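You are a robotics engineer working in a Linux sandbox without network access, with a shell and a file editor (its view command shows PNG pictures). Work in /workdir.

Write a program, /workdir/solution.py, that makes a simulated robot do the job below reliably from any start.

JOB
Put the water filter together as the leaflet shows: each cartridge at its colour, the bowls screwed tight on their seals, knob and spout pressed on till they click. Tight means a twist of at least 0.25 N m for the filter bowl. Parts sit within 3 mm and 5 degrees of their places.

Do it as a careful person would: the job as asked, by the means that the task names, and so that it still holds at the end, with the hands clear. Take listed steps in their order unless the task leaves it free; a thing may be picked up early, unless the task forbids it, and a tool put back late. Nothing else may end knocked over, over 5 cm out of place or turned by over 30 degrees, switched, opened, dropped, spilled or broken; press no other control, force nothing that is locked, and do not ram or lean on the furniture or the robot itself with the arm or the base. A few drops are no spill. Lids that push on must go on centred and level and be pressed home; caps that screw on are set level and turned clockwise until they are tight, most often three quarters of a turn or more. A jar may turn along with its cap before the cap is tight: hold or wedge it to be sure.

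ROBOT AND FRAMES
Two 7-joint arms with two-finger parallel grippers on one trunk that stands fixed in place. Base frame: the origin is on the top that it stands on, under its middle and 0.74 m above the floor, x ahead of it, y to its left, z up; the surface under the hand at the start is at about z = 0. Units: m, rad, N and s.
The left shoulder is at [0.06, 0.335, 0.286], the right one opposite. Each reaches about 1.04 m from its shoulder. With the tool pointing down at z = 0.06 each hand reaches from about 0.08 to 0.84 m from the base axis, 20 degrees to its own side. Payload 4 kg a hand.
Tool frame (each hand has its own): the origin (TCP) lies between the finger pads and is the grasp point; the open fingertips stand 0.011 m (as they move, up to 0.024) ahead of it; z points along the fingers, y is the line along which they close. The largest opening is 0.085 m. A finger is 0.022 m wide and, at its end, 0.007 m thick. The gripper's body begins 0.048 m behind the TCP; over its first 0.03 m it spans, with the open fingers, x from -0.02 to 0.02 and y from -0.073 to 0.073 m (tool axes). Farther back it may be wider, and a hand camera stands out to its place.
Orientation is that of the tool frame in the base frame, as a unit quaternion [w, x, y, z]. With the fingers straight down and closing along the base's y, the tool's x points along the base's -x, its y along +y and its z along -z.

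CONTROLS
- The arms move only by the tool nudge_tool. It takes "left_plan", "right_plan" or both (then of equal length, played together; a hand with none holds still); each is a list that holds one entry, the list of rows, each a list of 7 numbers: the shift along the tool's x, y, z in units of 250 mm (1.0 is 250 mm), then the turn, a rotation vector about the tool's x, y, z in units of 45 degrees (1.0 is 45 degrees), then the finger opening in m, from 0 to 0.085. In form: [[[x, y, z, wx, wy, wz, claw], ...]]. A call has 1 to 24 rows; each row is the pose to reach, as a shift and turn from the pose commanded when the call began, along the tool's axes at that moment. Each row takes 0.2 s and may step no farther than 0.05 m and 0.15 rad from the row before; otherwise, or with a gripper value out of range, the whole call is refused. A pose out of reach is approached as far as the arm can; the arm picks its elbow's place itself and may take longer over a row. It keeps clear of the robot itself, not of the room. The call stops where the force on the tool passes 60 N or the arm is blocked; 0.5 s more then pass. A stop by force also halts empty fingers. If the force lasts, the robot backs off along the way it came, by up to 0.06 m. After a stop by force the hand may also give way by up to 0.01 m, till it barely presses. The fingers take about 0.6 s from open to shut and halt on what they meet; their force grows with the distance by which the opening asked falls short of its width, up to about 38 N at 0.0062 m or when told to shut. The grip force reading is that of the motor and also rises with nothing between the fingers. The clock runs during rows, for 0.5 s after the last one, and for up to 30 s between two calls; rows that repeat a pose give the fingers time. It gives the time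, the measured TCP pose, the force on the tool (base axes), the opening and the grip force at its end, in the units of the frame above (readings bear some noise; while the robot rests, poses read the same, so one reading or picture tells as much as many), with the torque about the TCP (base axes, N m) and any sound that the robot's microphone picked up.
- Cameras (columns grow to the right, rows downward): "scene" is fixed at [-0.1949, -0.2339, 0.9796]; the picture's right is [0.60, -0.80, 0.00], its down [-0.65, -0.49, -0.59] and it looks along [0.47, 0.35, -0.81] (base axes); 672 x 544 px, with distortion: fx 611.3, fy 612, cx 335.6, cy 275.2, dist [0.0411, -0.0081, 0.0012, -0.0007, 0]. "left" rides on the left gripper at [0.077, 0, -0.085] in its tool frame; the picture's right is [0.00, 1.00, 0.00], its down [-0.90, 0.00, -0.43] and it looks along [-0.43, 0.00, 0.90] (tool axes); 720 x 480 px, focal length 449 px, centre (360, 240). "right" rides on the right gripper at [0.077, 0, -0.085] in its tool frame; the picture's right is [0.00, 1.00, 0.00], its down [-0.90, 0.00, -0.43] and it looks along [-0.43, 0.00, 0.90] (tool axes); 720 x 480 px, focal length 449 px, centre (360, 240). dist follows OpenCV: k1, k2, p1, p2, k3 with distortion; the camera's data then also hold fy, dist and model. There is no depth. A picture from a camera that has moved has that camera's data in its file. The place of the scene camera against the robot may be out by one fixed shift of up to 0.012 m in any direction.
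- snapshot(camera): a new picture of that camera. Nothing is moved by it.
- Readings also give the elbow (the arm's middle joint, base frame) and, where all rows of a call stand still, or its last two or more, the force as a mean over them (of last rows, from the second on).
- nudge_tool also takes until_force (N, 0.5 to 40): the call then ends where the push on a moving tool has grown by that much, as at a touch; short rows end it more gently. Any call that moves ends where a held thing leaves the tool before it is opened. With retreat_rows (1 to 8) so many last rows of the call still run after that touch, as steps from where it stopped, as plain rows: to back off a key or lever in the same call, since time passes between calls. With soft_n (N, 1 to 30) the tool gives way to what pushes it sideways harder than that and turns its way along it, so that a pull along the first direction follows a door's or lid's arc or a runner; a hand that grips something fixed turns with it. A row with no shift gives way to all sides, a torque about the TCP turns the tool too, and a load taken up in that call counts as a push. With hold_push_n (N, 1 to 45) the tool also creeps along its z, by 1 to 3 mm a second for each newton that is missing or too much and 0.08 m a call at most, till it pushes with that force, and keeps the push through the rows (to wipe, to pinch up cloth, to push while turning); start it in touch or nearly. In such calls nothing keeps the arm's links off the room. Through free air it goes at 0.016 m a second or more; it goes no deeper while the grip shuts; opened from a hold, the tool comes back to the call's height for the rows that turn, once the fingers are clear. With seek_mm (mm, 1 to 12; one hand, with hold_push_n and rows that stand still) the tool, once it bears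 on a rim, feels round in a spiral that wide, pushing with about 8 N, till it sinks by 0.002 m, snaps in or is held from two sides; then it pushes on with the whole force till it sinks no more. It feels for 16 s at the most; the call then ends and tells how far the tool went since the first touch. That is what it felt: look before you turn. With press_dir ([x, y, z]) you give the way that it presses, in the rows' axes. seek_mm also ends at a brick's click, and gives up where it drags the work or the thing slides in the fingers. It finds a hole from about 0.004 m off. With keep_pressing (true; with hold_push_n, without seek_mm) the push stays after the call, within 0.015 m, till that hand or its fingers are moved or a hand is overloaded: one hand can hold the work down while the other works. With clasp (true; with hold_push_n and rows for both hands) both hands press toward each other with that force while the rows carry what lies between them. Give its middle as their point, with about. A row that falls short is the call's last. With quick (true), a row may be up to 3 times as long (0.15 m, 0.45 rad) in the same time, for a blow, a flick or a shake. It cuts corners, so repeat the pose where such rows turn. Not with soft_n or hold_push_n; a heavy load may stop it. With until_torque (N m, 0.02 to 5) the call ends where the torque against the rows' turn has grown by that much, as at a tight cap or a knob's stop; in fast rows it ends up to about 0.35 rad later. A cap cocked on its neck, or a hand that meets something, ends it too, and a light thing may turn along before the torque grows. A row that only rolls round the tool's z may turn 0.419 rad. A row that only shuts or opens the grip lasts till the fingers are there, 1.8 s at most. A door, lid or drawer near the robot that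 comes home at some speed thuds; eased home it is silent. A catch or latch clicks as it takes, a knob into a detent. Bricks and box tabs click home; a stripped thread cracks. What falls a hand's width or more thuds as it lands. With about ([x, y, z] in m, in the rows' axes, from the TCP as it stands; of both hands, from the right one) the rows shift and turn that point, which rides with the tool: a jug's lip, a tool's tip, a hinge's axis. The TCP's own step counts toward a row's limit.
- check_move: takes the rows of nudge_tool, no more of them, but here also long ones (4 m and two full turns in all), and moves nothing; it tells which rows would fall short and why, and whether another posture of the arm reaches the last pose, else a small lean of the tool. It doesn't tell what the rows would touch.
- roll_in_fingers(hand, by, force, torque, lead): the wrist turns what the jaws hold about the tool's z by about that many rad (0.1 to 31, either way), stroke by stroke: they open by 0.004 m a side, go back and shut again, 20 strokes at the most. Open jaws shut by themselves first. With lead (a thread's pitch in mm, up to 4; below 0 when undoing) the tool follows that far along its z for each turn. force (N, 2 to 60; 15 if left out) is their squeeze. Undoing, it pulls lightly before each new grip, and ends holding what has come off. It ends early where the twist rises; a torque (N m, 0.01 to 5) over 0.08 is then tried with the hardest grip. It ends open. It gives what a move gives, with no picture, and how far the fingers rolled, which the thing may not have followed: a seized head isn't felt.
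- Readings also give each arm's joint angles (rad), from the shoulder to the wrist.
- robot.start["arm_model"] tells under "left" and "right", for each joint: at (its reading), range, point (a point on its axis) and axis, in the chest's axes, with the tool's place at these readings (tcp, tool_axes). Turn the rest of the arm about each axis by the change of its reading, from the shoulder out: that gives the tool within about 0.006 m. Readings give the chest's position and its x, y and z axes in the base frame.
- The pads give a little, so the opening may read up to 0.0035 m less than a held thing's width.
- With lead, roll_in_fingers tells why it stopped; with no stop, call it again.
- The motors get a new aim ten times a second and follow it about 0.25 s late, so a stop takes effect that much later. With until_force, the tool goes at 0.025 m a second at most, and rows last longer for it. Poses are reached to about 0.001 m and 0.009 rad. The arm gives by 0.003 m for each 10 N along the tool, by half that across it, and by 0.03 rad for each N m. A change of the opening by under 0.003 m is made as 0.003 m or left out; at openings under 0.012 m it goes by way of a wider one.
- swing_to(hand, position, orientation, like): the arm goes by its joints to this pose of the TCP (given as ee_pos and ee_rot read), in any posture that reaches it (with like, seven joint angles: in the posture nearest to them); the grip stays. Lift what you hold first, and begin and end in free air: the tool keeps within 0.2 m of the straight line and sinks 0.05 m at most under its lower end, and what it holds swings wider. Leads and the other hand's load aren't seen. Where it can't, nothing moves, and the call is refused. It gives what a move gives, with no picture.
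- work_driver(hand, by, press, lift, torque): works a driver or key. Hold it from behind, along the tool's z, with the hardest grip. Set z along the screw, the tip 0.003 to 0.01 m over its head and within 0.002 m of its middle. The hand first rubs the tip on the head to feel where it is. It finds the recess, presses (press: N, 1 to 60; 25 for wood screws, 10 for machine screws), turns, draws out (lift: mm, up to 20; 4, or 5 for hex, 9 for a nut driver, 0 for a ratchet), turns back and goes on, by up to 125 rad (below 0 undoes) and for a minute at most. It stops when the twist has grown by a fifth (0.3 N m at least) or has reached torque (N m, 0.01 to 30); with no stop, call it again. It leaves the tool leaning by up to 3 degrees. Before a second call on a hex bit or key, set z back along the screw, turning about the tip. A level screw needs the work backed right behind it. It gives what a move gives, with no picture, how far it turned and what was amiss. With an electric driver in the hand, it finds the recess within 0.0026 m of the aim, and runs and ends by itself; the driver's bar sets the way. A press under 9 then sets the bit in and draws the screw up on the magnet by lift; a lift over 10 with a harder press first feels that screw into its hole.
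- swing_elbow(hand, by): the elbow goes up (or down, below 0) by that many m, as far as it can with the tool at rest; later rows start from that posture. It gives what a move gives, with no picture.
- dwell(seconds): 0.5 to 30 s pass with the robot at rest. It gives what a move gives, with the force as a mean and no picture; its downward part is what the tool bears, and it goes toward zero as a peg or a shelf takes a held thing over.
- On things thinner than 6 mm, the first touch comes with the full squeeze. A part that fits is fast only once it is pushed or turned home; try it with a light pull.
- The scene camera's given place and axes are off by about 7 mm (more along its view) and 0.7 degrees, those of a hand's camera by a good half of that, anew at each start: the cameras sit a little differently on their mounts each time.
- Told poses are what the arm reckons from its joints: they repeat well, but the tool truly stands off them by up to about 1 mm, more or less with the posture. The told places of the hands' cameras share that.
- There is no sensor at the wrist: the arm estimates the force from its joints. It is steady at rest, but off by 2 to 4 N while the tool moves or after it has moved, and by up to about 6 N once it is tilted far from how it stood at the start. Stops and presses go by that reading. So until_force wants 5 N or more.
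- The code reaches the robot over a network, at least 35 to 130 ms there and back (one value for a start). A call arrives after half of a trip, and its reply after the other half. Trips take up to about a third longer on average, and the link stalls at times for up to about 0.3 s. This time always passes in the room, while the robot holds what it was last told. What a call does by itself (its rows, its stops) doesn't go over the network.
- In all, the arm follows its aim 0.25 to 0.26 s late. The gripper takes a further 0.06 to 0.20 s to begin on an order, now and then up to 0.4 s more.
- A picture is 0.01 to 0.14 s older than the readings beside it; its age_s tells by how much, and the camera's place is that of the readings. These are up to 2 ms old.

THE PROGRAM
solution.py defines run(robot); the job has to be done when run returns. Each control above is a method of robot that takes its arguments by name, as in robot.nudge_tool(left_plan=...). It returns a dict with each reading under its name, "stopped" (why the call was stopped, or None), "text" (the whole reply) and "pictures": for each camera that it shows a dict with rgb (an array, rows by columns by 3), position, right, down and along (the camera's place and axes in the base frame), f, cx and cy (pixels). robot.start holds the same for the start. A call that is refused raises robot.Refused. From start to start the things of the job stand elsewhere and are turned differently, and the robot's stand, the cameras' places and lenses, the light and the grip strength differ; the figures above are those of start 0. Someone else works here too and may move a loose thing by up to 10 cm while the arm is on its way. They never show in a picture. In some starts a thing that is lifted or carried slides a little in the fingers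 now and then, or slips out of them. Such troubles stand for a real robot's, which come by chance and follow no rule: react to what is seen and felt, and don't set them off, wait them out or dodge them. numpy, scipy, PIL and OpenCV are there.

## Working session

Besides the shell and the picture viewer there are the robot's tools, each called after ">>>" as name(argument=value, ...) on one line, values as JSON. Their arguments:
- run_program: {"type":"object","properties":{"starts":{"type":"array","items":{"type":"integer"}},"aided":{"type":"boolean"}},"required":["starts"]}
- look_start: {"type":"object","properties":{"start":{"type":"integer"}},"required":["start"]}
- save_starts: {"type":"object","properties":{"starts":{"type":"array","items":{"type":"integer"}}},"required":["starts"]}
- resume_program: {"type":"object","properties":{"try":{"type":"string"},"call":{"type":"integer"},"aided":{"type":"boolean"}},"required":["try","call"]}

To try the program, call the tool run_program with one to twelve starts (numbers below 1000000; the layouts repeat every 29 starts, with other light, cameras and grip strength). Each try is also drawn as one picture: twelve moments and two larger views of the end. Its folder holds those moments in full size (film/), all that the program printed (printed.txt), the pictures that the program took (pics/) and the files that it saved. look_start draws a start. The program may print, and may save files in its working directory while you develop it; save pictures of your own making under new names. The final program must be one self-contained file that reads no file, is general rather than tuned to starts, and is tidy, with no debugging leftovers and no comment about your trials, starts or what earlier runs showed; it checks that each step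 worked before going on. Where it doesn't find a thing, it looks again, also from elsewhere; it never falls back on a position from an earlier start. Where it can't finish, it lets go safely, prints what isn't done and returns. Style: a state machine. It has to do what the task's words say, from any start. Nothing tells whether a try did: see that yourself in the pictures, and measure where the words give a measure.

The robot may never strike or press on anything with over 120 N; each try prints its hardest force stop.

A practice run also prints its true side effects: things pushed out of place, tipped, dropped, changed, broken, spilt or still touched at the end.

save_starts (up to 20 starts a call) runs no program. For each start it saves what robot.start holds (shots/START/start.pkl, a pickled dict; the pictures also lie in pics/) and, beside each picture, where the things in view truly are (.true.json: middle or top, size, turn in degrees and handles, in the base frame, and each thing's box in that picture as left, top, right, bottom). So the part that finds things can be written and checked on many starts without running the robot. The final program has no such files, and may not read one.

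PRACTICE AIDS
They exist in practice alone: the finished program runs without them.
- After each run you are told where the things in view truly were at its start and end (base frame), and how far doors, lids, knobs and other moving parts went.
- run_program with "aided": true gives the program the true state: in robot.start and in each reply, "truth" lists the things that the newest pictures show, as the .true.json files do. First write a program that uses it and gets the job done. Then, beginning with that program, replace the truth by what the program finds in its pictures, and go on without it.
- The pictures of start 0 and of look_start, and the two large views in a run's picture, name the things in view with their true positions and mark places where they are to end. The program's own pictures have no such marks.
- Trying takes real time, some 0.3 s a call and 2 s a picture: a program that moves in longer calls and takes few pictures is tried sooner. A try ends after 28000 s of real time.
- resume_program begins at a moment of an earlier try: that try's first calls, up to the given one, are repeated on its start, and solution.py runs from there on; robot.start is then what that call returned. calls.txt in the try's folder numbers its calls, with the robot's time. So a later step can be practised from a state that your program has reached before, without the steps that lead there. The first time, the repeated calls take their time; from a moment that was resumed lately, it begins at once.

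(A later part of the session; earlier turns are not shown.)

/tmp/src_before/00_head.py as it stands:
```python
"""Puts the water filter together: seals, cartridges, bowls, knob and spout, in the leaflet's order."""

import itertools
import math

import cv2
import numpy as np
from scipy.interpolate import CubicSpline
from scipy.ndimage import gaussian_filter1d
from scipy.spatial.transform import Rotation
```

>>> resume_program(try="040_start239", call=182, aided=true)

```text
start 239: the program ran to its end; ended at 383 s after 24 calls; force stops 0; side effects: none; picture: runs/051_start239/film.png
truly, at the start (base frame, m): rubber seal middle [0.199, 0.261, 0.023], turned -73.0 degrees; white cartridge middle [0.376, 0.329, 0.052], turned -126.0 degrees; rubber seal middle [0.223, 0.185, 0.023], turned -73.0 degrees; green cartridge middle [0.306, 0.456, 0.052], turned -162.0 degrees; rubber seal middle [0.246, 0.108, 0.023], turned -73.0 degrees; black cartridge middle [0.107, 0.252, 0.052], turned -118.0 degrees; filter bowl middle [0.221, -0.154, 0.028], turned 71.0 degrees; filter bowl middle [0.526, -0.27, 0.028], turned 55.0 degrees; filter bowl middle [0.39, -0.273, 0.028], turned -12.0 degrees; spout middle [0.277, 0.009, 0.086], turned 17.0 degrees; tap knob middle [0.181, -0.068, 0.013], turned -82.0 degrees; leaflet middle [0.629, 0.124, 0.133], turned -79.0 degrees; parts board middle [0.232, 0.154, 0.016], turned -73.0 degrees
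truly, at the end (base frame, m): rubber seal middle [0.2, 0.262, 0.023], turned -73.0 degrees; white cartridge middle [0.376, 0.329, 0.052], turned -126.0 degrees; rubber seal middle [0.395, 0.228, 0.037], turned -133.0 degrees; green cartridge middle [0.306, 0.456, 0.052], turned -162.0 degrees; rubber seal middle [0.362, 0.124, 0.045], turned -74.0 degrees; black cartridge middle [0.107, 0.252, 0.052], turned -118.0 degrees; filter bowl middle [0.221, -0.154, 0.028], turned 71.0 degrees; filter bowl middle [0.39, -0.273, 0.028], turned -12.0 degrees; spout middle [0.277, 0.009, 0.086], turned 17.0 degrees; tap knob middle [0.181, -0.068, 0.013], turned -82.0 degrees; parts board middle [0.232, 0.155, 0.016], turned -73.0 degrees; leaflet middle [0.629, 0.124, 0.133], turned -79.0 degrees
beside [330.3 103.9  75.1] 0.03 [ 0.8  0.3 -0.5] [([0.362, 0.124, 0.045], 20)]
in 1 [332.1 105.5  75.6] 0.03 [0.5 0.1 0.2] [([0.362, 0.124, 0.045], 20)]
in 2 [334.6 106.1  75.6] 0.03 [ 1.8 -0.5  0.4] [([0.362, 0.124, 0.045], 20)]
in 3 [337.  108.5  75.7] 0.03 [2.2 0.5 0.9] [([0.362, 0.124, 0.045], 20)]
in 4 [338.8 108.6  75.7] 0.03 [1.9 0.4 0.5] [([0.362, 0.124, 0.045], 20)]
in 5 [341.3 110.7  75.8] 0.03 [ 1.   0.4 -1.1] [([0.362, 0.124, 0.045], 20)]
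in 6 [343.1 111.8  75.6] 0.03 [ 1.1  0.6 -1.1] [([0.362, 0.124, 0.045], 20)]
in 7 [346.3 112.7  75.8] 0.03 [1.1 0.4 0.8] [([0.362, 0.124, 0.045], 20)]
grips False [345.5 112.3 115.5] 0.0 [3.3 0.2 0.4] [([0.362, 0.124, 0.045], 20)]
```

```bash
cd /workdir && ls src dev && wc -l src/*.py && cat dev/build.sh && cat dev/x_rel.py
```

```text
dev:
base.py
build.sh
c1.py
c10.py
c11.py
c2.py
c3.py
c4.py
c5.py
c6.py
c7.py
c8.py
c9.py
col.py
d1.py
data.py
e1.py
e2.py
e3.py
e4.py
e5.py
e_a.py
ed.py
fake.py
geo0.py
heads.pkl
hooks.py
k0.pkl
kin.py
ld.py
m1.py
mem.py
montage.py
o_cap.py
o_d1.py
o_drop.py
o_ks.py
o_mix.py
o_noseal.py
o_s.py
p1.py
q1.py
q10.py
q11.py
q12.py
q13.py
q2.py
q3.py
q5.py
q6.py
q7.py
q8.py
q9.py
s1.py
s2.py
s3.py
s4.py
s5.py
sb.sh
shape.py
sim.py
t1.py
t2.py
t3.py
t4.py
t5.py
t6.py
v1.py
v2.py
v3.py
v4.py
w1.py
w10.py
w2.py
w3.py
w4.py
w5.py
w6.py
w7.py
w8.py
w9.py
x1.py
x2.py
x_common.py
x_knob_ok.py
x_mast.py
x_rel.py
x_run.py
x_seal_ok.py
x_swing.py
xb.sh

src:
00_head.py
10_geometry.py
20_arm.py
30_views.py
32_outlines.py
40_things.py
45_finding.py
50_scene.py
55_plans.py
60_job.py
    12 src/00_head.py
   175 src/10_geometry.py
   404 src/20_arm.py
    91 src/30_views.py
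   207 src/32_outlines.py
   139 src/40_things.py
   259 src/45_finding.py
   182 src/50_scene.py
   160 src/55_plans.py
   591 src/60_job.py
  2220 total
cd /workdir; if [ "$1" = final ]; then cat src/[0-9]*.py > solution.py; else cat src/[0-9]*.py dev/hooks.py $1 > solution.py; fi; python -c "import ast;ast.parse(open('solution.py').read())"; python -m pyflakes solution.py 2>/dev/null | head

def run(robot):
    import pickle
    robot.start['arm_model']=pickle.load(open('/workdir/runs/040_start239/start.pkl','rb'))['arm_model']
    j=Job(robot); arm=j.rig.arms['right']; arm.opening=0.0; T=arm.tool
    x=pickle.load(open('/workdir/runs/040_start239/meta.pkl','rb'))[30]
    j.step=Step('s',SEAL,NECKS[1]); j.move=Move(arm,x['grasp'],None,0,T@inverse(x['grasp']),0)
    def snap(t):
        p=robot.snapshot(camera='right')
        print(t,(origin(arm.tool)*1000).round(1),arm.width,arm.read('contact_force'),[(q['centre'],q['tilt']) for q in p['truth'] if 'seal' in q['name'] and q['centre'][1]<.2 and q['centre'][0]>.28])
    g=j.grips
    def grips(a):
        r=g(a); snap('grips %s'%r); return r
    j.grips=grips
    inward=unit([.395-T[0,3],.141-T[1,3],0])
    arm.grip(0.03); arm.slide(raised(T,0.02)); 
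    A=shifted(T,-inward*(0.0343+0.0115+0.003)); arm.settle(raised(A,0.02)); arm.settle(raised(A,0.001)); snap('beside')
    for i in range(1,8):
        arm.slide(shifted(raised(A,0.001),inward*0.0025*i),0.002); snap('in %d'%i)
    arm.slide(raised(arm.tool,0.04)); j.grips(arm)
```

```bash
cd /workdir && cat src/60_job.py
```

```text
# ---------------------------------------------------------------- the job

SURVEY = [((0.38, 0.28, 0.62), (0.32, 0.34, 0.0)), ((0.36, 0.08, 0.58), (0.3, 0.0, 0.0)),
          ((0.5, 0.2, 0.62), (0.62, 0.12, 0.0)), ((0.45, 0.27, 0.6), (0.6, 0.45, 0.0))]
RESTS = [(1.4, 0.32, 0.48), (0.7, 0.32, 0.52), (0.0, 0.32, 0.5), (-0.1, 0.32, 0.5), (-0.2, 0.32, 0.5), (-0.35, 0.32, 0.52)]
FAR_LOOKS = [(0.04, 0.36, 0.1), (0.06, 0.36, 0.35)]
NEAR_LOOKS = [(0.15, 0.15, 0.35), (0.15, 0.15, 0.35), (0.0, 0.17, 0.35), (-0.05, 0.17, 0.6)]
TIGHT = 0.55
MOST_TRIES = 12


class Step:
    """One line of the leaflet: a kind of part and its place on the head."""

    def __init__(self, name, kind, place):
        self.name, self.kind, self.place = name, kind, place
        self.part, self.done, self.tries, self.clicks = None, False, 0, 0


class Job:
    """A state machine: each state is a method that returns the next one. A setback leads to recover."""

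    def __init__(self, robot):
        self.rig = Rig(robot)
        self.arms = list(self.rig.arms.values())
        self.scene = Scene(self.rig)
        self.views, self.head_views, self.heads, self.steps, self.unseen = [], {}, {}, [], None
        self.rough = list(self.arms)
        self.step = self.move = None
        self.setbacks = 0

    def run(self):
        state = self.survey
        while state:
            try:
                state = state()
            except Setback as setback:
                print(f"Setback in {state.__name__}: {setback}.")
                self.setbacks += 1
                if self.step:
                    self.step.part.troubles += 1
                if isinstance(setback, Slip):
                    self.dropped()
                state = self.recover if self.setbacks < 60 else self.finish

    def dropped(self):
        """A part that has slipped out over its place may have fallen into it; any other is lost."""
        part, move = self.step.part, self.move
        held = move.arm.tool @ inverse(move.grasp)
        self.scene.lose(part, carry(held, part.kind.middle) * [1, 1, 0])
        if self.on_head(held) and self.on_head(move.target) and part.kind is not SPOUT:
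            part.frame, part.seated = move.target, True

    # ------------------------------------------------------------ getting about

    def park(self, arm):
        """Puts an arm up and out of the other's way."""
        solids, outward = self.scene.solids(), np.sign(arm.chain.shoulder[1])
        for bearing, reach, height in RESTS:
            rest = pose(arm.chain.shoulder * [1, 1, 0], spin(outward * bearing)) @ pose([reach, 0, height], spin(np.pi) @ DOWNWARD)
            if not arm.parked and arm.hand_gap(rest, solids) > 0.02:
                arm.parked = arm.travel(rest, solids)
        if not arm.parked:
            raise Setback(f"the {arm.name} arm finds no way to a resting place")

    def go(self, arm, goal, without=None):
        self.park(arm.other)
        if not arm.travel(goal, self.scene.solids(without)):
            raise Setback(f"the {arm.name} hand has no clear way")

    def look(self, arms, target, distance, slant_wanted, earlier=(), variety=0.0):
        """A picture of a point by the first arm that can take one, from another side than the earlier ones.

        What the other hand holds is seen from its side, along the line on which the fingers close.
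        """
        solids, holders = self.scene.solids(), [arm for arm in self.arms if len(arm.load)]
        cameras, slants, spans = viewpoints(target, distance)
        wish = 2 * np.abs(slants - slant_wanted) + 2 * (spans / distance - 1)
        sights = unit(origin(cameras) - target)
        if earlier:
            aside = [np.arccos(np.clip(sights @ unit(origin(view.camera) - target), -1, 1)) for view in earlier]
            turned = [apart(cameras, view.camera)[1] for view in earlier]
            wish += 4 * ramp(np.min(aside, axis=0), 0.5, 0.0) + variety * ramp(np.min(turned, axis=0), 1.2, 0.0)
        for holder in holders:
            solids = solids + holder.chain.solids(holder.joints)
            wish += 5 * (1 - np.abs(sights @ axis(holder.tool, 1)))
        hiding = [solid for solid in solids + MAST if solid.distance(target) > 0.012 and solid.bound < 0.5]
        lines = target + sights[:, None] * np.linspace(0.04, distance, 8)[:, None]
        wish += 4 * ramp(clearance(lines, 0.0, hiding), 0.03, 0.0)
        tools = cameras @ inverse(CAMERA_MOUNT)
        for arm in arms:
            strain, postures = arm.strain(tools[:, None], solids, FULL_OPENING, margin=0.02 + 0.02 * len(holders))
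            cost = wish + strain + 0.2 * np.abs(postures - arm.joints).sum(axis=1)
            for i in np.argsort(cost)[:min(6, np.isfinite(cost).sum())]:
                if not holders:
                    self.park(arm.other)
                arm.opening = FULL_OPENING
                if arm.travel(tools[i], solids):
                    return arm.snapshot()
        raise Setback("no camera can be brought to see the place")

    def handiest(self, *points):
        """The arms, the one that reaches the points more easily first."""
        return sorted(self.arms, key=lambda arm: 0.06 * arm.parked + 0.3 * self.rig.whim * self.rig.chance.random() + max(
            abs(norm((point - arm.chain.shoulder)[:2]) - 0.36) for point in points))

    def withdraw(self, arm, height):
        """Lifts a hand straight up, or else back along its fingers."""
        if arm.tool[2, 3] < height:
            solids, rise = self.scene.solids(self.step and self.step.part), height - arm.tool[2, 3]
            for goal in (raised(arm.tool, rise), backed(arm.tool, min(rise, 0.08))):
                path = between(arm.tool, goal, np.linspace(0.0, 1.0, 6))
                gaps = arm.hand_gap(path, solids)
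                if gaps.min() > min(gaps[0], 0.004) - 0.002 and arm.passable(path):
                    arm.slide(goal)
                    return

    def spot(self, arm, height=0.0):
        """The present step's place on the head, as this arm measures it."""
        return self.heads[arm] @ pose(self.step.place + height * UP)

    # ------------------------------------------------------------ states that take stock

    def survey(self):
        """Pictures from high up, until they show the head and the leaflet."""
        scene, arms = self.scene, sorted(self.arms, key=lambda arm: -abs(arm.tool[1, 3]))
        scene.head = scene.leaflet = None
        for number, stop in enumerate(SURVEY):
            for arm in arms:
                side = [1, np.sign(arm.chain.shoulder[1]), 1]
                if number:
                    arm.other.travel(camera_over(*(np.array(SURVEY[0]) * side * [1, -1, 1])), scene.solids())
                if arm.travel(camera_over(*(np.array(stop) * side)), scene.solids()):
                    self.views.append(arm.snapshot())
                if number and (head := find_head(self.views)) is not None:
                    scene.head, scene.leaflet = head, find_leaflet(self.views, head)
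                    if scene.leaflet is not None:
                        return self.take_stock
        raise Setback("the head and the leaflet were not both found")

    def calibrate(self, arm, stops):
        """A hand looks at the head from several sides, which tells where the head is and how the camera sits."""
        views = self.head_views.setdefault(arm, [])
        for x, distance, tilt in stops:
            try:
                views.append(self.look([arm], carry(self.scene.head, [x, 0.0, 0.05]), distance, tilt, views, 3.0))
            except Setback as setback:
                print(f"The {arm.name} hand leaves out a look at the head: {setback}.")
        if len(views) < 2:
            raise Setback(f"the {arm.name} camera can't be brought to see the head")
        head = self.heads.get(arm, fit(views[:1], HEAD_STAGES, self.scene.head, FLAT_PLAY)[0])
        for _ in range(2):
            head, share = fit(views, HEAD_STAGES, pose(origin(head) * [1, 1, 0], head[:3, :3]),
                              [0.01, 0.01, 0.0002, 0.0, 0.0, 0.03], calibrate=True)
        if share < 0.65:
            views.clear()
            raise Setback(f"the {arm.name} camera's pictures of the head don't agree")
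        self.heads[arm] = self.scene.head = head
        return views

    def take_stock(self):
        """Reads the necks' colours, lists the steps, and notes the parts that the pictures so far show."""
        for arm in self.handiest(origin(self.scene.head)):
            self.views += self.calibrate(arm, FAR_LOOKS)
        colours = neck_colours(self.views, self.scene.head)
        if colours is None:
            raise Setback("the necks' colours can't be told")
        necks = sorted(colours, key=lambda colour: -norm(carry(self.scene.head, colours[colour])))
        self.steps = [Step(f"{kind.name} at the {colour} neck", kind, colours[colour])
                      for kinds in ([SEAL] * 3, [CARTRIDGES[colour] for colour in necks], [BOWL] * 3)
                      for kind, colour in zip(kinds, necks)]
        self.steps += [Step("knob", KNOB, STEM), Step("spout", SPOUT, SOCKET)]
        self.scene.update(self.views)
        self.unseen = self.scene.cells()
        for view in self.views:
            self.unseen = self.unseen[~view.shows(self.unseen, 0.06)]
        self.views.clear()
        return self.search

    def search(self):
        """Looks for the parts that aren't known: from two sides where there is a hint of one, else all over the table."""
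        scene = self.scene
        last = max(scene.hints, key=lambda hint: hint[0], default=(0.0, None, origin(scene.head)))[2]
        for number, tilt in enumerate((0.15, 0.5, 0.3)):
            if number == 1:
                scene.doubt()
            self.rig.whim = float(number)
            unseen, self.unseen, visited = scene.cells() if self.unseen is None else self.unseen, None, []
            while scene.lost() and len(unseen):
                hints = [(merit, place) for merit, kind, place in scene.hints if any(part.kind is kind for part in scene.lost())
                         and all(norm(place - other) > 0.05 for other in visited)]
                if hints:
                    target, looks = max(hints, key=lambda hint: hint[0])[1], [(0.32, tilt), (0.32, 0.6)]
                    visited.append(target)
                else:
                    company = (norm(unseen[:, None] - unseen) < 0.15).sum(axis=1)
                    target, looks = unseen[np.argmax(company - 45 * norm(unseen - last))], [(0.4, tilt)]
                unseen, views = unseen[norm(unseen - target) > 0.08], []
                with contextlib.suppress(Setback):
                    for distance, slant_wanted in looks:
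                        views.append(self.look(self.handiest(target), target, distance, slant_wanted, views))
                        unseen = unseen[~views[-1].shows(unseen, 0.06)]
                if views:
                    scene.update(views, SURE - 0.05 * number)
        self.rig.whim = 0.0
        return self.finish if scene.lost() else self.choose

    def look_closer(self):
        """Once all that stands on the table is known, a hand can go near the head and measure finely."""
        arm = min(self.rough, key=lambda arm: arm.parked)
        self.calibrate(arm, NEAR_LOOKS).clear()
        self.rough.remove(arm)
        return self.choose

    def choose(self):
        """Takes up the first step that is not done, with the nearest loose part of its kind."""
        if self.scene.lost():
            return self.search
        self.scene.hints.clear()
        if self.rough:
            return self.look_closer
        step = next((step for step in self.steps if not step.done), None)
        if step is None or step.tries >= MOST_TRIES:
            return self.finish
        self.step, self.rig.whim = step, min(0.5 * max(step.tries - 1, 0), 2.0)
        step.tries += 1
        if step.part and step.part.seated:
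            return self.check
        place = carry(self.scene.head, step.place)
        step.part = min((part for part in self.scene.parts if part.kind is step.kind and not part.seated),
                        key=lambda part: norm(part.middle - place) + 0.3 * part.troubles - 0.7 * (part is step.part))
        return self.examine

    def examine(self):
        """Measures the part from two sides, or from more while the pictures leave a doubt."""
        scene, part, kind = self.scene, self.step.part, self.step.kind
        arms, views, place = self.handiest(part.middle, carry(scene.head, self.step.place)), [], part.middle
        for tilt in (0.2, 0.6, 0.7, 0.45):
            views.append(self.look(arms, part.middle, 0.24 + kind.length / 2, tilt, views))
            scene.update(views[-1:])
            if scene.lost() or norm(part.middle - place) > 0.025:
                return self.choose
            if len(views) > 1:
                if kind in (SEAL, SPOUT):
                    scene.follow_board(views)
                merit, frame, sure = measure(views, kind, part.frame, scene.clutter(part))
                part.frame = scene.borne(frame) if kind is SEAL else frame
                if sure and merit > SURE:
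                    break
        if merit < LIKELY:
            scene.lose(part)
            raise Setback(f"the pictures of the {kind.name} don't agree")
        return self.loosen if kind is SEAL and scene.on_boss(part.frame) else self.plan

    # ------------------------------------------------------------ states that move a part

    def approach(self, arm, frame, grasp, opening, deeper=0.0):
        """Brings the open fingers round a part, after a last look at it; returns its frame."""
        part, kind = self.step.part, self.step.kind
        arm.opening = opening
        self.go(arm, backed(frame @ grasp, APPROACH[-1]))
        view, clutter = arm.snapshot(), self.scene.clutter(part)
        if in_sight(view, kind, frame, clutter) > 0.35:
            if (offset := offset_from(view, kind, frame, clutter)) is None:
                raise Setback(f"the {kind.name} is not where it was")
            frame = part.frame = shifted(frame, offset)
        arm.settle(backed(frame @ grasp, APPROACH[-1] - 0.01))
        if arm.feel(backed(frame @ grasp, -deeper)) > 0.004 + deeper:
            raise Setback(f"the fingers met something on their way to the {kind.name}")
        if self.rig.reading["stopped"]:
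            arm.slide(backed(arm.tool, 0.001))
        return frame

    def loosen(self):
        """A seal hugs its boss too closely to be pinched, so it is first rocked half off."""
        part = self.step.part
        flat = pose(origin(part.frame) * [1, 1, 0] + SHOULDER * UP)
        paths, costs = prying(flat, self.scene.board)
        poses = np.concatenate([backed(paths[:, 0], APPROACH[:0:-1]), paths, raised(paths[:, -1:], 0.04)], axis=1)
        solids, options = self.scene.solids(part), []
        for arm in self.arms:
            strain, postures = arm.strain(poses, solids, 0.07)
< truncated lines 283-298 >
...      arm.slide(raised(arm.tool, 0.04))
        part.frame = path[-1] @ inverse(grasp)
        return self.examine

    def onto_head(self, frame, any_turn=False):
        """The moves that bring the part from a frame to its place; the spout's gooseneck has to end over the knob."""
        step, handling = self.step, HANDLING[self.step.kind]
        turns = GOOSENECK[None] if step.kind is SPOUT and not any_turn else SPINS
        return moves(self.arms, step.kind, frame, self.scene.head @ pose(step.place) @ turns @ handling.seat,
                     handling.entry + HOVER - handling.seat[2, 3], self.scene.solids(step.part), np.inf if any_turn else 3.0)

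    def plan(self):
        """Finds a move onto the head, or else one to a place from which there is such a move."""
        kind, part, solids = self.step.kind, self.step.part, self.scene.solids(self.step.part)

        def by_the_way():
            if kind is SPOUT:
                yield from itertools.islice(self.onto_head(part.frame, any_turn=True), 6)
            for spot in self.scene.free_spots(part, part.middle, 6):
                for frame in shifted(kind.stagings, spot):
                    ways = list(itertools.islice(moves(self.arms, kind, part.frame, alike(kind, frame), 0.05, solids), 2))
                    if ways and next(self.onto_head(frame), None):
                        yield from ways

        for self.move in itertools.chain(itertools.islice(self.onto_head(part.frame), 12), by_the_way()):
            if self.has_way(self.move, solids):
                return self.pick
        raise Setback(f"no hand can bring the {kind.name} to its place")

    def has_way(self, move, solids):
        """Whether the hand would get to the part, and on with it."""
        arm, kind = move.arm, self.step.kind
        grasp, opening = move.source @ move.grasp, arm.opening
        arm.opening = HANDLING[kind].opening
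        able = arm.has_way(arm.tool, backed(grasp, APPROACH[-1]), solids + kind.solids(move.source))
        arm.load = held_balls(kind, move.grasp)
        able = able and arm.has_way(raised(grasp, move.lift), raised(move.target @ move.grasp, move.drop), solids)
        arm.opening, arm.load = opening, NO_LOAD
        return able

    def holds(self, arm):
        return np.abs(arm.width - HANDLING[self.step.kind].widths).min() < 0.0035

    def grips(self, arm):
        """Shuts the fingers; returns whether they have met the part."""
        arm.grip(HANDLING[self.step.kind].widths[0] - 0.009)
        return self.holds(arm)

    def pick(self):
        move, kind = self.move, self.step.kind
        arm, handling = move.arm, HANDLING[kind]
        frame = self.approach(arm, move.source, move.grasp, handling.opening, 0.003 * (kind is SEAL))
        if not self.grips(arm):
            raise Setback(f"the fingers closed to {arm.width:.3f} m, which is not the {kind.name}")
        move.grasp = centred(inverse(frame) @ arm.tool, move.grasp)
        arm.load = held_balls(kind, move.grasp)
        lifted, self.step.clicks = raised(arm.tool, move.lift), self.rig.clicks
        if kind is SPOUT and self.scene.in_holder(frame):
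            self.draw_out(arm, drawing(frame, 0.03) @ move.grasp)
        arm.arrive(arm.slide(lifted, 0.015), lifted)
        return self.bring

    def draw_out(self, arm, path):
        """Takes the spout out of its holder, and sees that the board stays behind."""
        arm.settle(path[0])
        arm.arrive(arm.play(path, 0.004), path[-1])
        if hangs(arm.snapshot(), self.scene.board, 0.03):
            arm.play(path[::-1], 0.004)
            self.let_go(arm)
            raise Setback("the board came up with the spout")

    def bring(self):
        move, kind, arm = self.move, self.step.kind, self.move.arm
        if self.on_head(move.target):
            move.target = self.heads[arm] @ inverse(self.scene.head) @ move.target
        self.go(arm, raised(move.target @ move.grasp, move.drop), self.step.part)
        if not self.holds(arm):
            arm.load = NO_LOAD
            raise Slip(f"the {kind.name} is no longer in the fingers")
        return self.lower

    def on_head(self, frame):
        return norm((origin(frame) - carry(self.scene.head, self.step.place))[:2]) < 0.01

    def side_view(self, arm, frame):
        """The other hand's picture of what a hand holds, in the holder's measure of the room; None if there is none."""
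        with contextlib.suppress(Setback):
            view = self.look([arm.other], carry(frame, 0.04 * UP), 0.27, 0.85)
            view.move(self.heads[arm] @ inverse(self.heads[arm.other]))
            return view
        return None

    def measure_hold(self, arm, picked, from_aside):
        """The hand's pose in the held part's frame, as the pictures show it."""
        kind, held, views = self.step.kind, arm.tool @ inverse(picked), [arm.snapshot()]
        if from_aside and (view := self.side_view(arm, held)):
            views = [view] if kind is SPOUT else views + [view]
        seen = inverse(fit_in_hand(views, arm.tool, kind, held)) @ arm.tool
        return seen if kind is SEAL else centred(seen, picked)

    def sink(self, arm, goal):
        """Lowers the held part until it bears on something; returns whether that is at the goal's height."""
        kind, deepest = self.step.kind, raised(goal, -0.012)
        height = arm.feel(deepest) - 0.012
        if height > HANDLING[kind].slack and kind in (KNOB, SPOUT) and self.on_head(self.move.target):
            arm.push(10, seek_mm=4)
            height = arm.tool[2, 3] - goal[2, 3]
        return -0.008 < height < HANDLING[kind].slack

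    def lower(self):
        """Measures how the part sits in the fingers, lowers it until it rests, and lets go."""
        move, part, kind, arm = self.move, self.step.part, self.step.kind, self.move.arm
        picked = move.grasp
        for number, aside in enumerate((0.0, 0.0, 0.0025, -0.0025)):
            move.grasp = self.measure_hold(arm, picked, kind is SPOUT or number)
            goal = move.target @ move.grasp
            goal = shifted(goal, aside * unit(np.cross(axis(goal, 1), UP)))
            arm.settle(raised(goal, move.drop + 0.01 - HOVER))
            if self.sink(arm, goal):
                break
            arm.settle(raised(goal, move.drop))
        else:
            raise Setback(f"the {kind.name} does not go down into its place")
        part.frame, part.seated = move.target, self.on_head(move.target)
        if kind is SPOUT and part.seated:
            ready = apart(move.target, self.spot(arm) @ GOOSENECK)[1] < 0.05 and move.grasp[2, 3] > 0.11
            part.seated = ready and self.press(arm)
        if kind is SEAL:
            self.shed_seal(arm)
        else:
            self.let_go(arm)
        return self.check if part.seated else self.choose

    def shed_seal(self, arm):
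        """A seal can cling to the inner finger. It is then set down again, tipped so far that the neck holds it back."""
        rest, pivot = arm.tool, self.move.target @ pose([SEAL.WALL - 0.003, 0.0, 0.0])
        self.let_go(arm, 0.005)
        for wider in (0.007, 0.01, 0.013, 0.013, 0.013):
            if not self.grips(arm):
                return
            arm.settle(backed(rest, 0.02))
            arm.feel(rest)
            arm.slide(pivot @ pose([-0.002, 0.0, 0.0], lean(-0.15)) @ inverse(pivot) @ rest)
            self.let_go(arm, wider)

    def let_go(self, arm, wider=0.0):
        arm.load = NO_LOAD
        arm.grip(HANDLING[self.step.kind].opening + wider)
        arm.slide(backed(arm.tool, APPROACH[-1]), 0.02)

    # ------------------------------------------------------------ states that make a part fast

    def check(self):
        """Sees that the part sits at its place; one that doesn't is loose again, or lost."""
        step, part, kind = self.step, self.step.part, self.step.kind
        if kind is BOWL:
            return self.screw
        home, views = self.scene.head @ pose(step.place + HANDLING[kind].home * UP) @ GOOSENECK, []
        clutter = self.scene.clutter(part, on_head=True)
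        for tilt in (0.3, 0.55):
            views.append(self.look(self.handiest(origin(home)), carry(home, kind.middle), 0.21 + kind.length / 2, tilt, views))
            home = self.spot(views[-1].arm, HANDLING[kind].home) @ GOOSENECK
            if sits(views[-1], kind, home, clutter):
                part.frame, step.done = home, kind is not KNOB
                return self.snap_on if kind is KNOB else self.choose
        frame, share = max((refit(views, kind, raised(home, rise), 0.007, clutter) for rise in (0.0, 0.01, 0.02)),
                           key=lambda item: item[1])
        self.scene.lose(part, origin(home))
        part.frame = frame if share > 0.5 else None
        raise Setback(f"the {step.name} does not sit right")

    def over_place(self, height, opening):
        """Brings a hand upright over the step's place, to that height of its TCP; returns the arm and its pose."""
        solids, options = self.scene.solids(), []
        for arm in self.arms:
            tools = self.spot(arm, height) @ SPINS @ pose(axes=DOWNWARD)
            strain, postures = arm.strain(raised(tools[:, None], np.array([0.0, -0.01, 0.03])),
                                          self.scene.solids(self.step.part), opening)
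            cost = strain + 0.15 * np.abs(postures - arm.joints).sum(axis=1) + 0.2 * np.abs(postures[:, 6]) + 0.6 * arm.parked
            options += [(cost[i], arm, tools[i]) for i in np.flatnonzero(np.isfinite(cost))]
        for _, arm, tool in sorted(options, key=lambda option: option[0])[:8]:
            self.park(arm.other)
            arm.opening = opening
            if arm.travel(raised(tool, 0.03), solids):
                return arm, tool
        raise Setback(f"no hand gets upright over the {self.step.name}")

    def top_at(self, arm, tool, expected):
        """Feels with the shut fingertips for the top of what is at the step's place."""
        level = self.spot(arm)[2, 3] + fingertip(0.0)
        arm.settle(raised(tool, level + expected + 0.016 - tool[2, 3]))
        arm.grip(0.0)
        arm.feel(raised(tool, level + expected - 0.008 - tool[2, 3]))
        return arm.tool[2, 3] - level

    def screw(self):
        """Turns the bowl down from above until it is tight, and feels that it has gone all the way."""
        step, handling = self.step, HANDLING[BOWL]
        arm, tool = self.over_place(handling.seat[2, 3] + 0.089, handling.opening + 0.006)
        there = arm.feel(tool) < 0.004 and self.grips(arm)
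        arm.grip(handling.opening + 0.006)
        if not there:
            self.scene.lose(step.part)
            raise Setback("the bowl is not on its neck")
        tight = False
        for _ in range(4):
            reply = arm.command("roll_in_fingers", hand=arm.name, by=12, force=20, torque=TIGHT, lead=3)
            if tight := "twist" in str(reply["stopped"]):
                break
        arm.opening = handling.opening
        arm.slide(raised(arm.tool, 0.045))
        home = handling.home + BOWL.length
        top = self.top_at(arm, pose(origin(tool), spin(heading(-axis(arm.tool, 0))) @ DOWNWARD), home)
        arm.slide(raised(arm.tool, 0.03))
        if not tight or abs(top - home) > 0.0022:
            print(f"The {step.name} is not tight; its top stands {top - home:.4f} m high.")
            return self.unscrew
        step.part.frame, step.done = self.spot(arm, handling.home), True
        return self.choose

    def unscrew(self):
        """Undoes a bowl that has not gone home, and sets it level on its thread again."""
        handling = HANDLING[BOWL]
        arm, tool = self.over_place(handling.seat[2, 3] + 0.083, handling.opening + 0.006)
        arm.feel(tool)
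        arm.command("roll_in_fingers", hand=arm.name, by=-26, force=30, lead=-3)
        self.grips(arm)
        level = pose([*origin(tool)[:2], arm.tool[2, 3]], spin(heading(-axis(arm.tool, 0))) @ DOWNWARD)
        arm.slide(raised(level, 0.006), 0.004)
        arm.feel(raised(level, -0.012))
        self.let_go(arm)
        return self.choose

    def press(self, arm):
        """Pushes straight down, harder and harder; returns whether the part has clicked home."""
        for force in (12, 18, 24, 30, 37, 45, 45):
            if self.rig.clicks == self.step.clicks:
                arm.push(force)
        if self.rig.clicks == self.step.clicks:
            arm.slide(raised(arm.tool, -0.017), 0.002)
        return self.rig.clicks > self.step.clicks

    def snap_on(self):
        home = HANDLING[KNOB].home + KNOB.length
        arm, tool = self.over_place(home + fingertip(0.0) + 0.012, 0.0)
        if abs(self.top_at(arm, tool, home) - home) > 0.004:
            self.scene.lose(self.step.part)
            raise Setback("the knob is not on its stem")
        self.step.done = self.press(arm)
        arm.slide(raised(arm.tool, 0.04))
        return self.choose

    # ------------------------------------------------------------ states that end something

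    def recover(self):
        """Puts down what is held, gets the hands up, and goes on from what is known."""
        for arm in self.arms:
            if len(arm.load):
                self.put_down(arm)
            elif not arm.parked and self.step:
                arm.grip(max(arm.opening, HANDLING[self.step.kind].opening))
            self.withdraw(arm, 0.2)
        return self.choose if self.steps else self.survey if self.scene.leaflet is None else self.take_stock

    def put_down(self, arm):
        """Sets the held part on a bare place of the table, as it hangs in the hand."""
        part, kind = self.step.part, self.step.kind
        if not part.seated:
            held = arm.tool @ inverse(self.move.grasp)
            for spot in self.scene.free_spots(part, origin(held), 8):
                goal = shifted(arm.tool, spot - carry(held, kind.middle) * [1, 1, 0] - kind.lowest(held) * UP)
                if arm.travel(raised(goal, 0.03), self.scene.solids(part)):
                    arm.feel(raised(goal, -0.015))
                    break
            self.scene.lose(part, carry(arm.tool @ inverse(self.move.grasp), kind.middle) * [1, 1, 0])
        self.let_go(arm)

    def finish(self):
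        """Gets the hands clear and tells what is left."""
        for arm in self.arms:
            try:
                if len(arm.load):
                    self.put_down(arm)
                self.withdraw(arm, 0.2)
                self.park(arm)
            except Setback as setback:
                print(f"The {arm.name} hand stays where it is: {setback}.")
        undone = [step.name for step in self.steps if not step.done] if self.steps else ["the whole assembly"]
        undone += [f"finding the {part.kind.name}" for part in self.scene.lost() if self.steps]
        print("Not done: " + ", ".join(undone) + "." if undone else "The water filter is put together.")


def run(robot):
    Job(robot).run()
```

```bash
cd /workdir && cat src/00_head.py src/10_geometry.py && sed -n 278,302p src/60_job.py
```

```text
"""Puts the water filter together: seals, cartridges, bowls, knob and spout, in the leaflet's order."""

import contextlib
import itertools
import math

import cv2
import numpy as np
from scipy.interpolate import CubicSpline
from scipy.ndimage import gaussian_filter1d
from scipy.spatial.transform import Rotation

# ---------------------------------------------------------------- geometry
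# Poses are 4 x 4 matrices. Every helper takes stacks of its arguments too.

UP = np.array([0.0, 0.0, 1.0])
DOWNWARD = np.diag([-1.0, 1.0, -1.0])
HANDS = ("left", "right")


class Setback(Exception):
    """A step did not work as planned; the job looks again and goes on."""


class Refusal(Setback):
    """The robot has not taken a command."""


class Slip(Setback):
    """The held part has left the hand."""


def ramp(value, low, high):
    return np.clip((value - low) / (high - low), 0.0, 1.0)


def norm(v):
    return np.linalg.norm(v, axis=-1)


def unit(v):
    v = np.asarray(v, float)
    return v / np.maximum(norm(v), 1e-12)[..., None]


def wrap(angle):
    return (angle + np.pi) % (2 * np.pi) - np.pi


def turn(vector):
    vector = np.asarray(vector, float)
    flat = Rotation.from_rotvec(vector.reshape(-1, 3)).as_matrix()
    return flat.reshape(vector.shape[:-1] + (3, 3))


def turn_vector(matrix):
    flat = Rotation.from_matrix(matrix.reshape(-1, 3, 3)).as_rotvec()
    return flat.reshape(matrix.shape[:-2] + (3,))


def spin(angle):
    return turn(np.multiply.outer(angle, UP))


def lean(angle):
    return turn(np.multiply.outer(angle, [0.0, 1.0, 0.0]))


def least_turn(a, b):
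    """The smallest rotation vector that takes direction a to direction b."""
    cross = np.cross(a, b)
    angle = np.arctan2(norm(cross), np.sum(a * b, axis=-1))
    return unit(cross + [0.0, 1e-11, 0.0]) * angle[..., None]


def pose(position=(0.0, 0.0, 0.0), axes=np.eye(3)):
    position, axes = np.asarray(position, float), np.asarray(axes, float)
    shape = np.broadcast_shapes(position.shape[:-1], axes.shape[:-2])
    out = np.zeros(shape + (4, 4))
    out[..., :3, :3], out[..., :3, 3], out[..., 3, 3] = axes, position, 1.0
    return out


def along(position, direction):
    """A pose whose z axis points in the direction."""
    return pose(position, turn(least_turn(UP, unit(direction))))


def origin(frame):
    return frame[..., :3, 3]


def axis(frame, index=2):
    return frame[..., :3, index]


def heading(vector):
    return np.arctan2(vector[..., 1], vector[..., 0])


def slant(frame):
    """The angle between a frame's z axis and straight up."""
    return np.arccos(np.clip(frame[..., 2, 2], -1.0, 1.0))


def shifted(frame, shift):
    return pose(origin(frame) + shift, frame[..., :3, :3])


def raised(frame, height):
    return shifted(frame, np.multiply.outer(height, UP))


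def carry(frame, points):
    """Points given in a frame, in the frame's parent."""
    points = np.asarray(points, float)
    if points.ndim == 1:
        return frame[..., :3, :3] @ points + origin(frame)
    return points @ np.swapaxes(frame[..., :3, :3], -1, -2) + origin(frame)[..., None, :]


def inverse(frame):
    return np.linalg.inv(frame)


def between(a, b, share):
    """Poses on the straight way from a to b."""
    share = np.asarray(share, float)[..., None]
    twist = turn_vector(np.swapaxes(a[..., :3, :3], -1, -2) @ b[..., :3, :3])
    return pose(origin(a) + share * (origin(b) - origin(a)), a[..., :3, :3] @ turn(share * twist))


def apart(a, b):
    """The distance and the angle between two poses."""
    relative = inverse(a) @ b
    return norm(origin(relative)), norm(turn_vector(relative[..., :3, :3]))


class Rod:
    """A solid cylinder."""

    def __init__(self, a, b, radius):
        a, b = np.asarray(a, float), np.asarray(b, float)
        self.middle, self.axis, self.half, self.radius = (a + b) / 2, unit(b - a), norm(b - a) / 2, radius
        self.bound = math.hypot(self.half, radius)

    def distance(self, points):
        offset = points - self.middle
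        height = offset @ self.axis
        side = np.sqrt(np.maximum(np.einsum("...i,...i", offset, offset) - height ** 2, 0.0)) - self.radius
        end = np.abs(height) - self.half
        return np.hypot(np.maximum(side, 0.0), np.maximum(end, 0.0)) + np.minimum(np.maximum(side, end), 0.0)

    def corners(self):
        ring = self.radius * axis(spin(np.arange(16) * np.pi / 8), 0)
        return carry(along(self.middle, self.axis), np.vstack([ring - self.half * UP, ring + self.half * UP]))


class Block:
    """A solid box between two corners given in a frame."""

    def __init__(self, frame, low, high):
        low, high = np.asarray(low, float), np.asarray(high, float)
        self.middle, self.axes, self.half = carry(frame, (low + high) / 2), frame[:3, :3], (high - low) / 2
        self.bound = norm(self.half)

    def distance(self, points):
        over = np.abs((points - self.middle) @ self.axes) - self.half
        return norm(np.maximum(over, 0.0)) + np.minimum(over.max(axis=-1), 0.0)

    def corners(self):
        return self.middle + (np.array(list(itertools.product((-1, 1), repeat=3))) * self.half) @ self.axes.T


def clearance(centres, radii, solids, care=0.06):
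    """The least gap between sets of balls (..., n, 3) and the solids, counted up to care."""
    flat = centres.reshape(-1, 3)
    sizes = np.broadcast_to(radii, centres.shape[:-1]).ravel()
    gap = np.full(len(flat), care)
    square = np.einsum("ij,ij->i", flat, flat)
    for solid in solids:
        reach = solid.bound + care + sizes
        near = np.flatnonzero(square - 2 * flat @ solid.middle + solid.middle @ solid.middle < reach * reach)
        gap[near] = np.minimum(gap[near], solid.distance(flat[near]) - sizes[near])
    return gap.reshape(centres.shape[:-1]).min(axis=-1, initial=care)


        paths, costs = prying(flat, self.scene.board)
        poses = np.concatenate([backed(paths[:, 0], APPROACH[:0:-1]), paths, raised(paths[:, -1:], 0.04)], axis=1)
        solids, options = self.scene.solids(part), []
        for arm in self.arms:
            strain, postures = arm.strain(poses, solids, 0.07)
            cost = costs + strain + 0.1 * np.abs(postures - arm.joints).sum(axis=1) + 0.4 * arm.parked
            options += [(cost[i], arm, paths[i]) for i in np.flatnonzero(np.isfinite(cost))]
        for _, arm, path in sorted(options, key=lambda option: option[0])[:30]:
            grasp = inverse(flat) @ path[0]
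            if (next(self.onto_head(self.scene.borne(path[-1] @ inverse(grasp))), None)
                    and arm.has_way(arm.tool, backed(path[0], APPROACH[-1]), self.scene.solids())):
                break
        else:
            raise Setback("no hand can get at the seal")
        path = self.approach(arm, flat, grasp, 0.07) @ inverse(flat) @ path
        arm.settle(path[0])
        arm.grip(0.063)
        arm.grip(0.055)
        arm.nudge(path[1:])
        arm.grip(0.068)
        arm.slide(raised(arm.tool, 0.04))
        part.frame = path[-1] @ inverse(grasp)
        return self.examine

    def onto_head(self, frame, any_turn=False):
```

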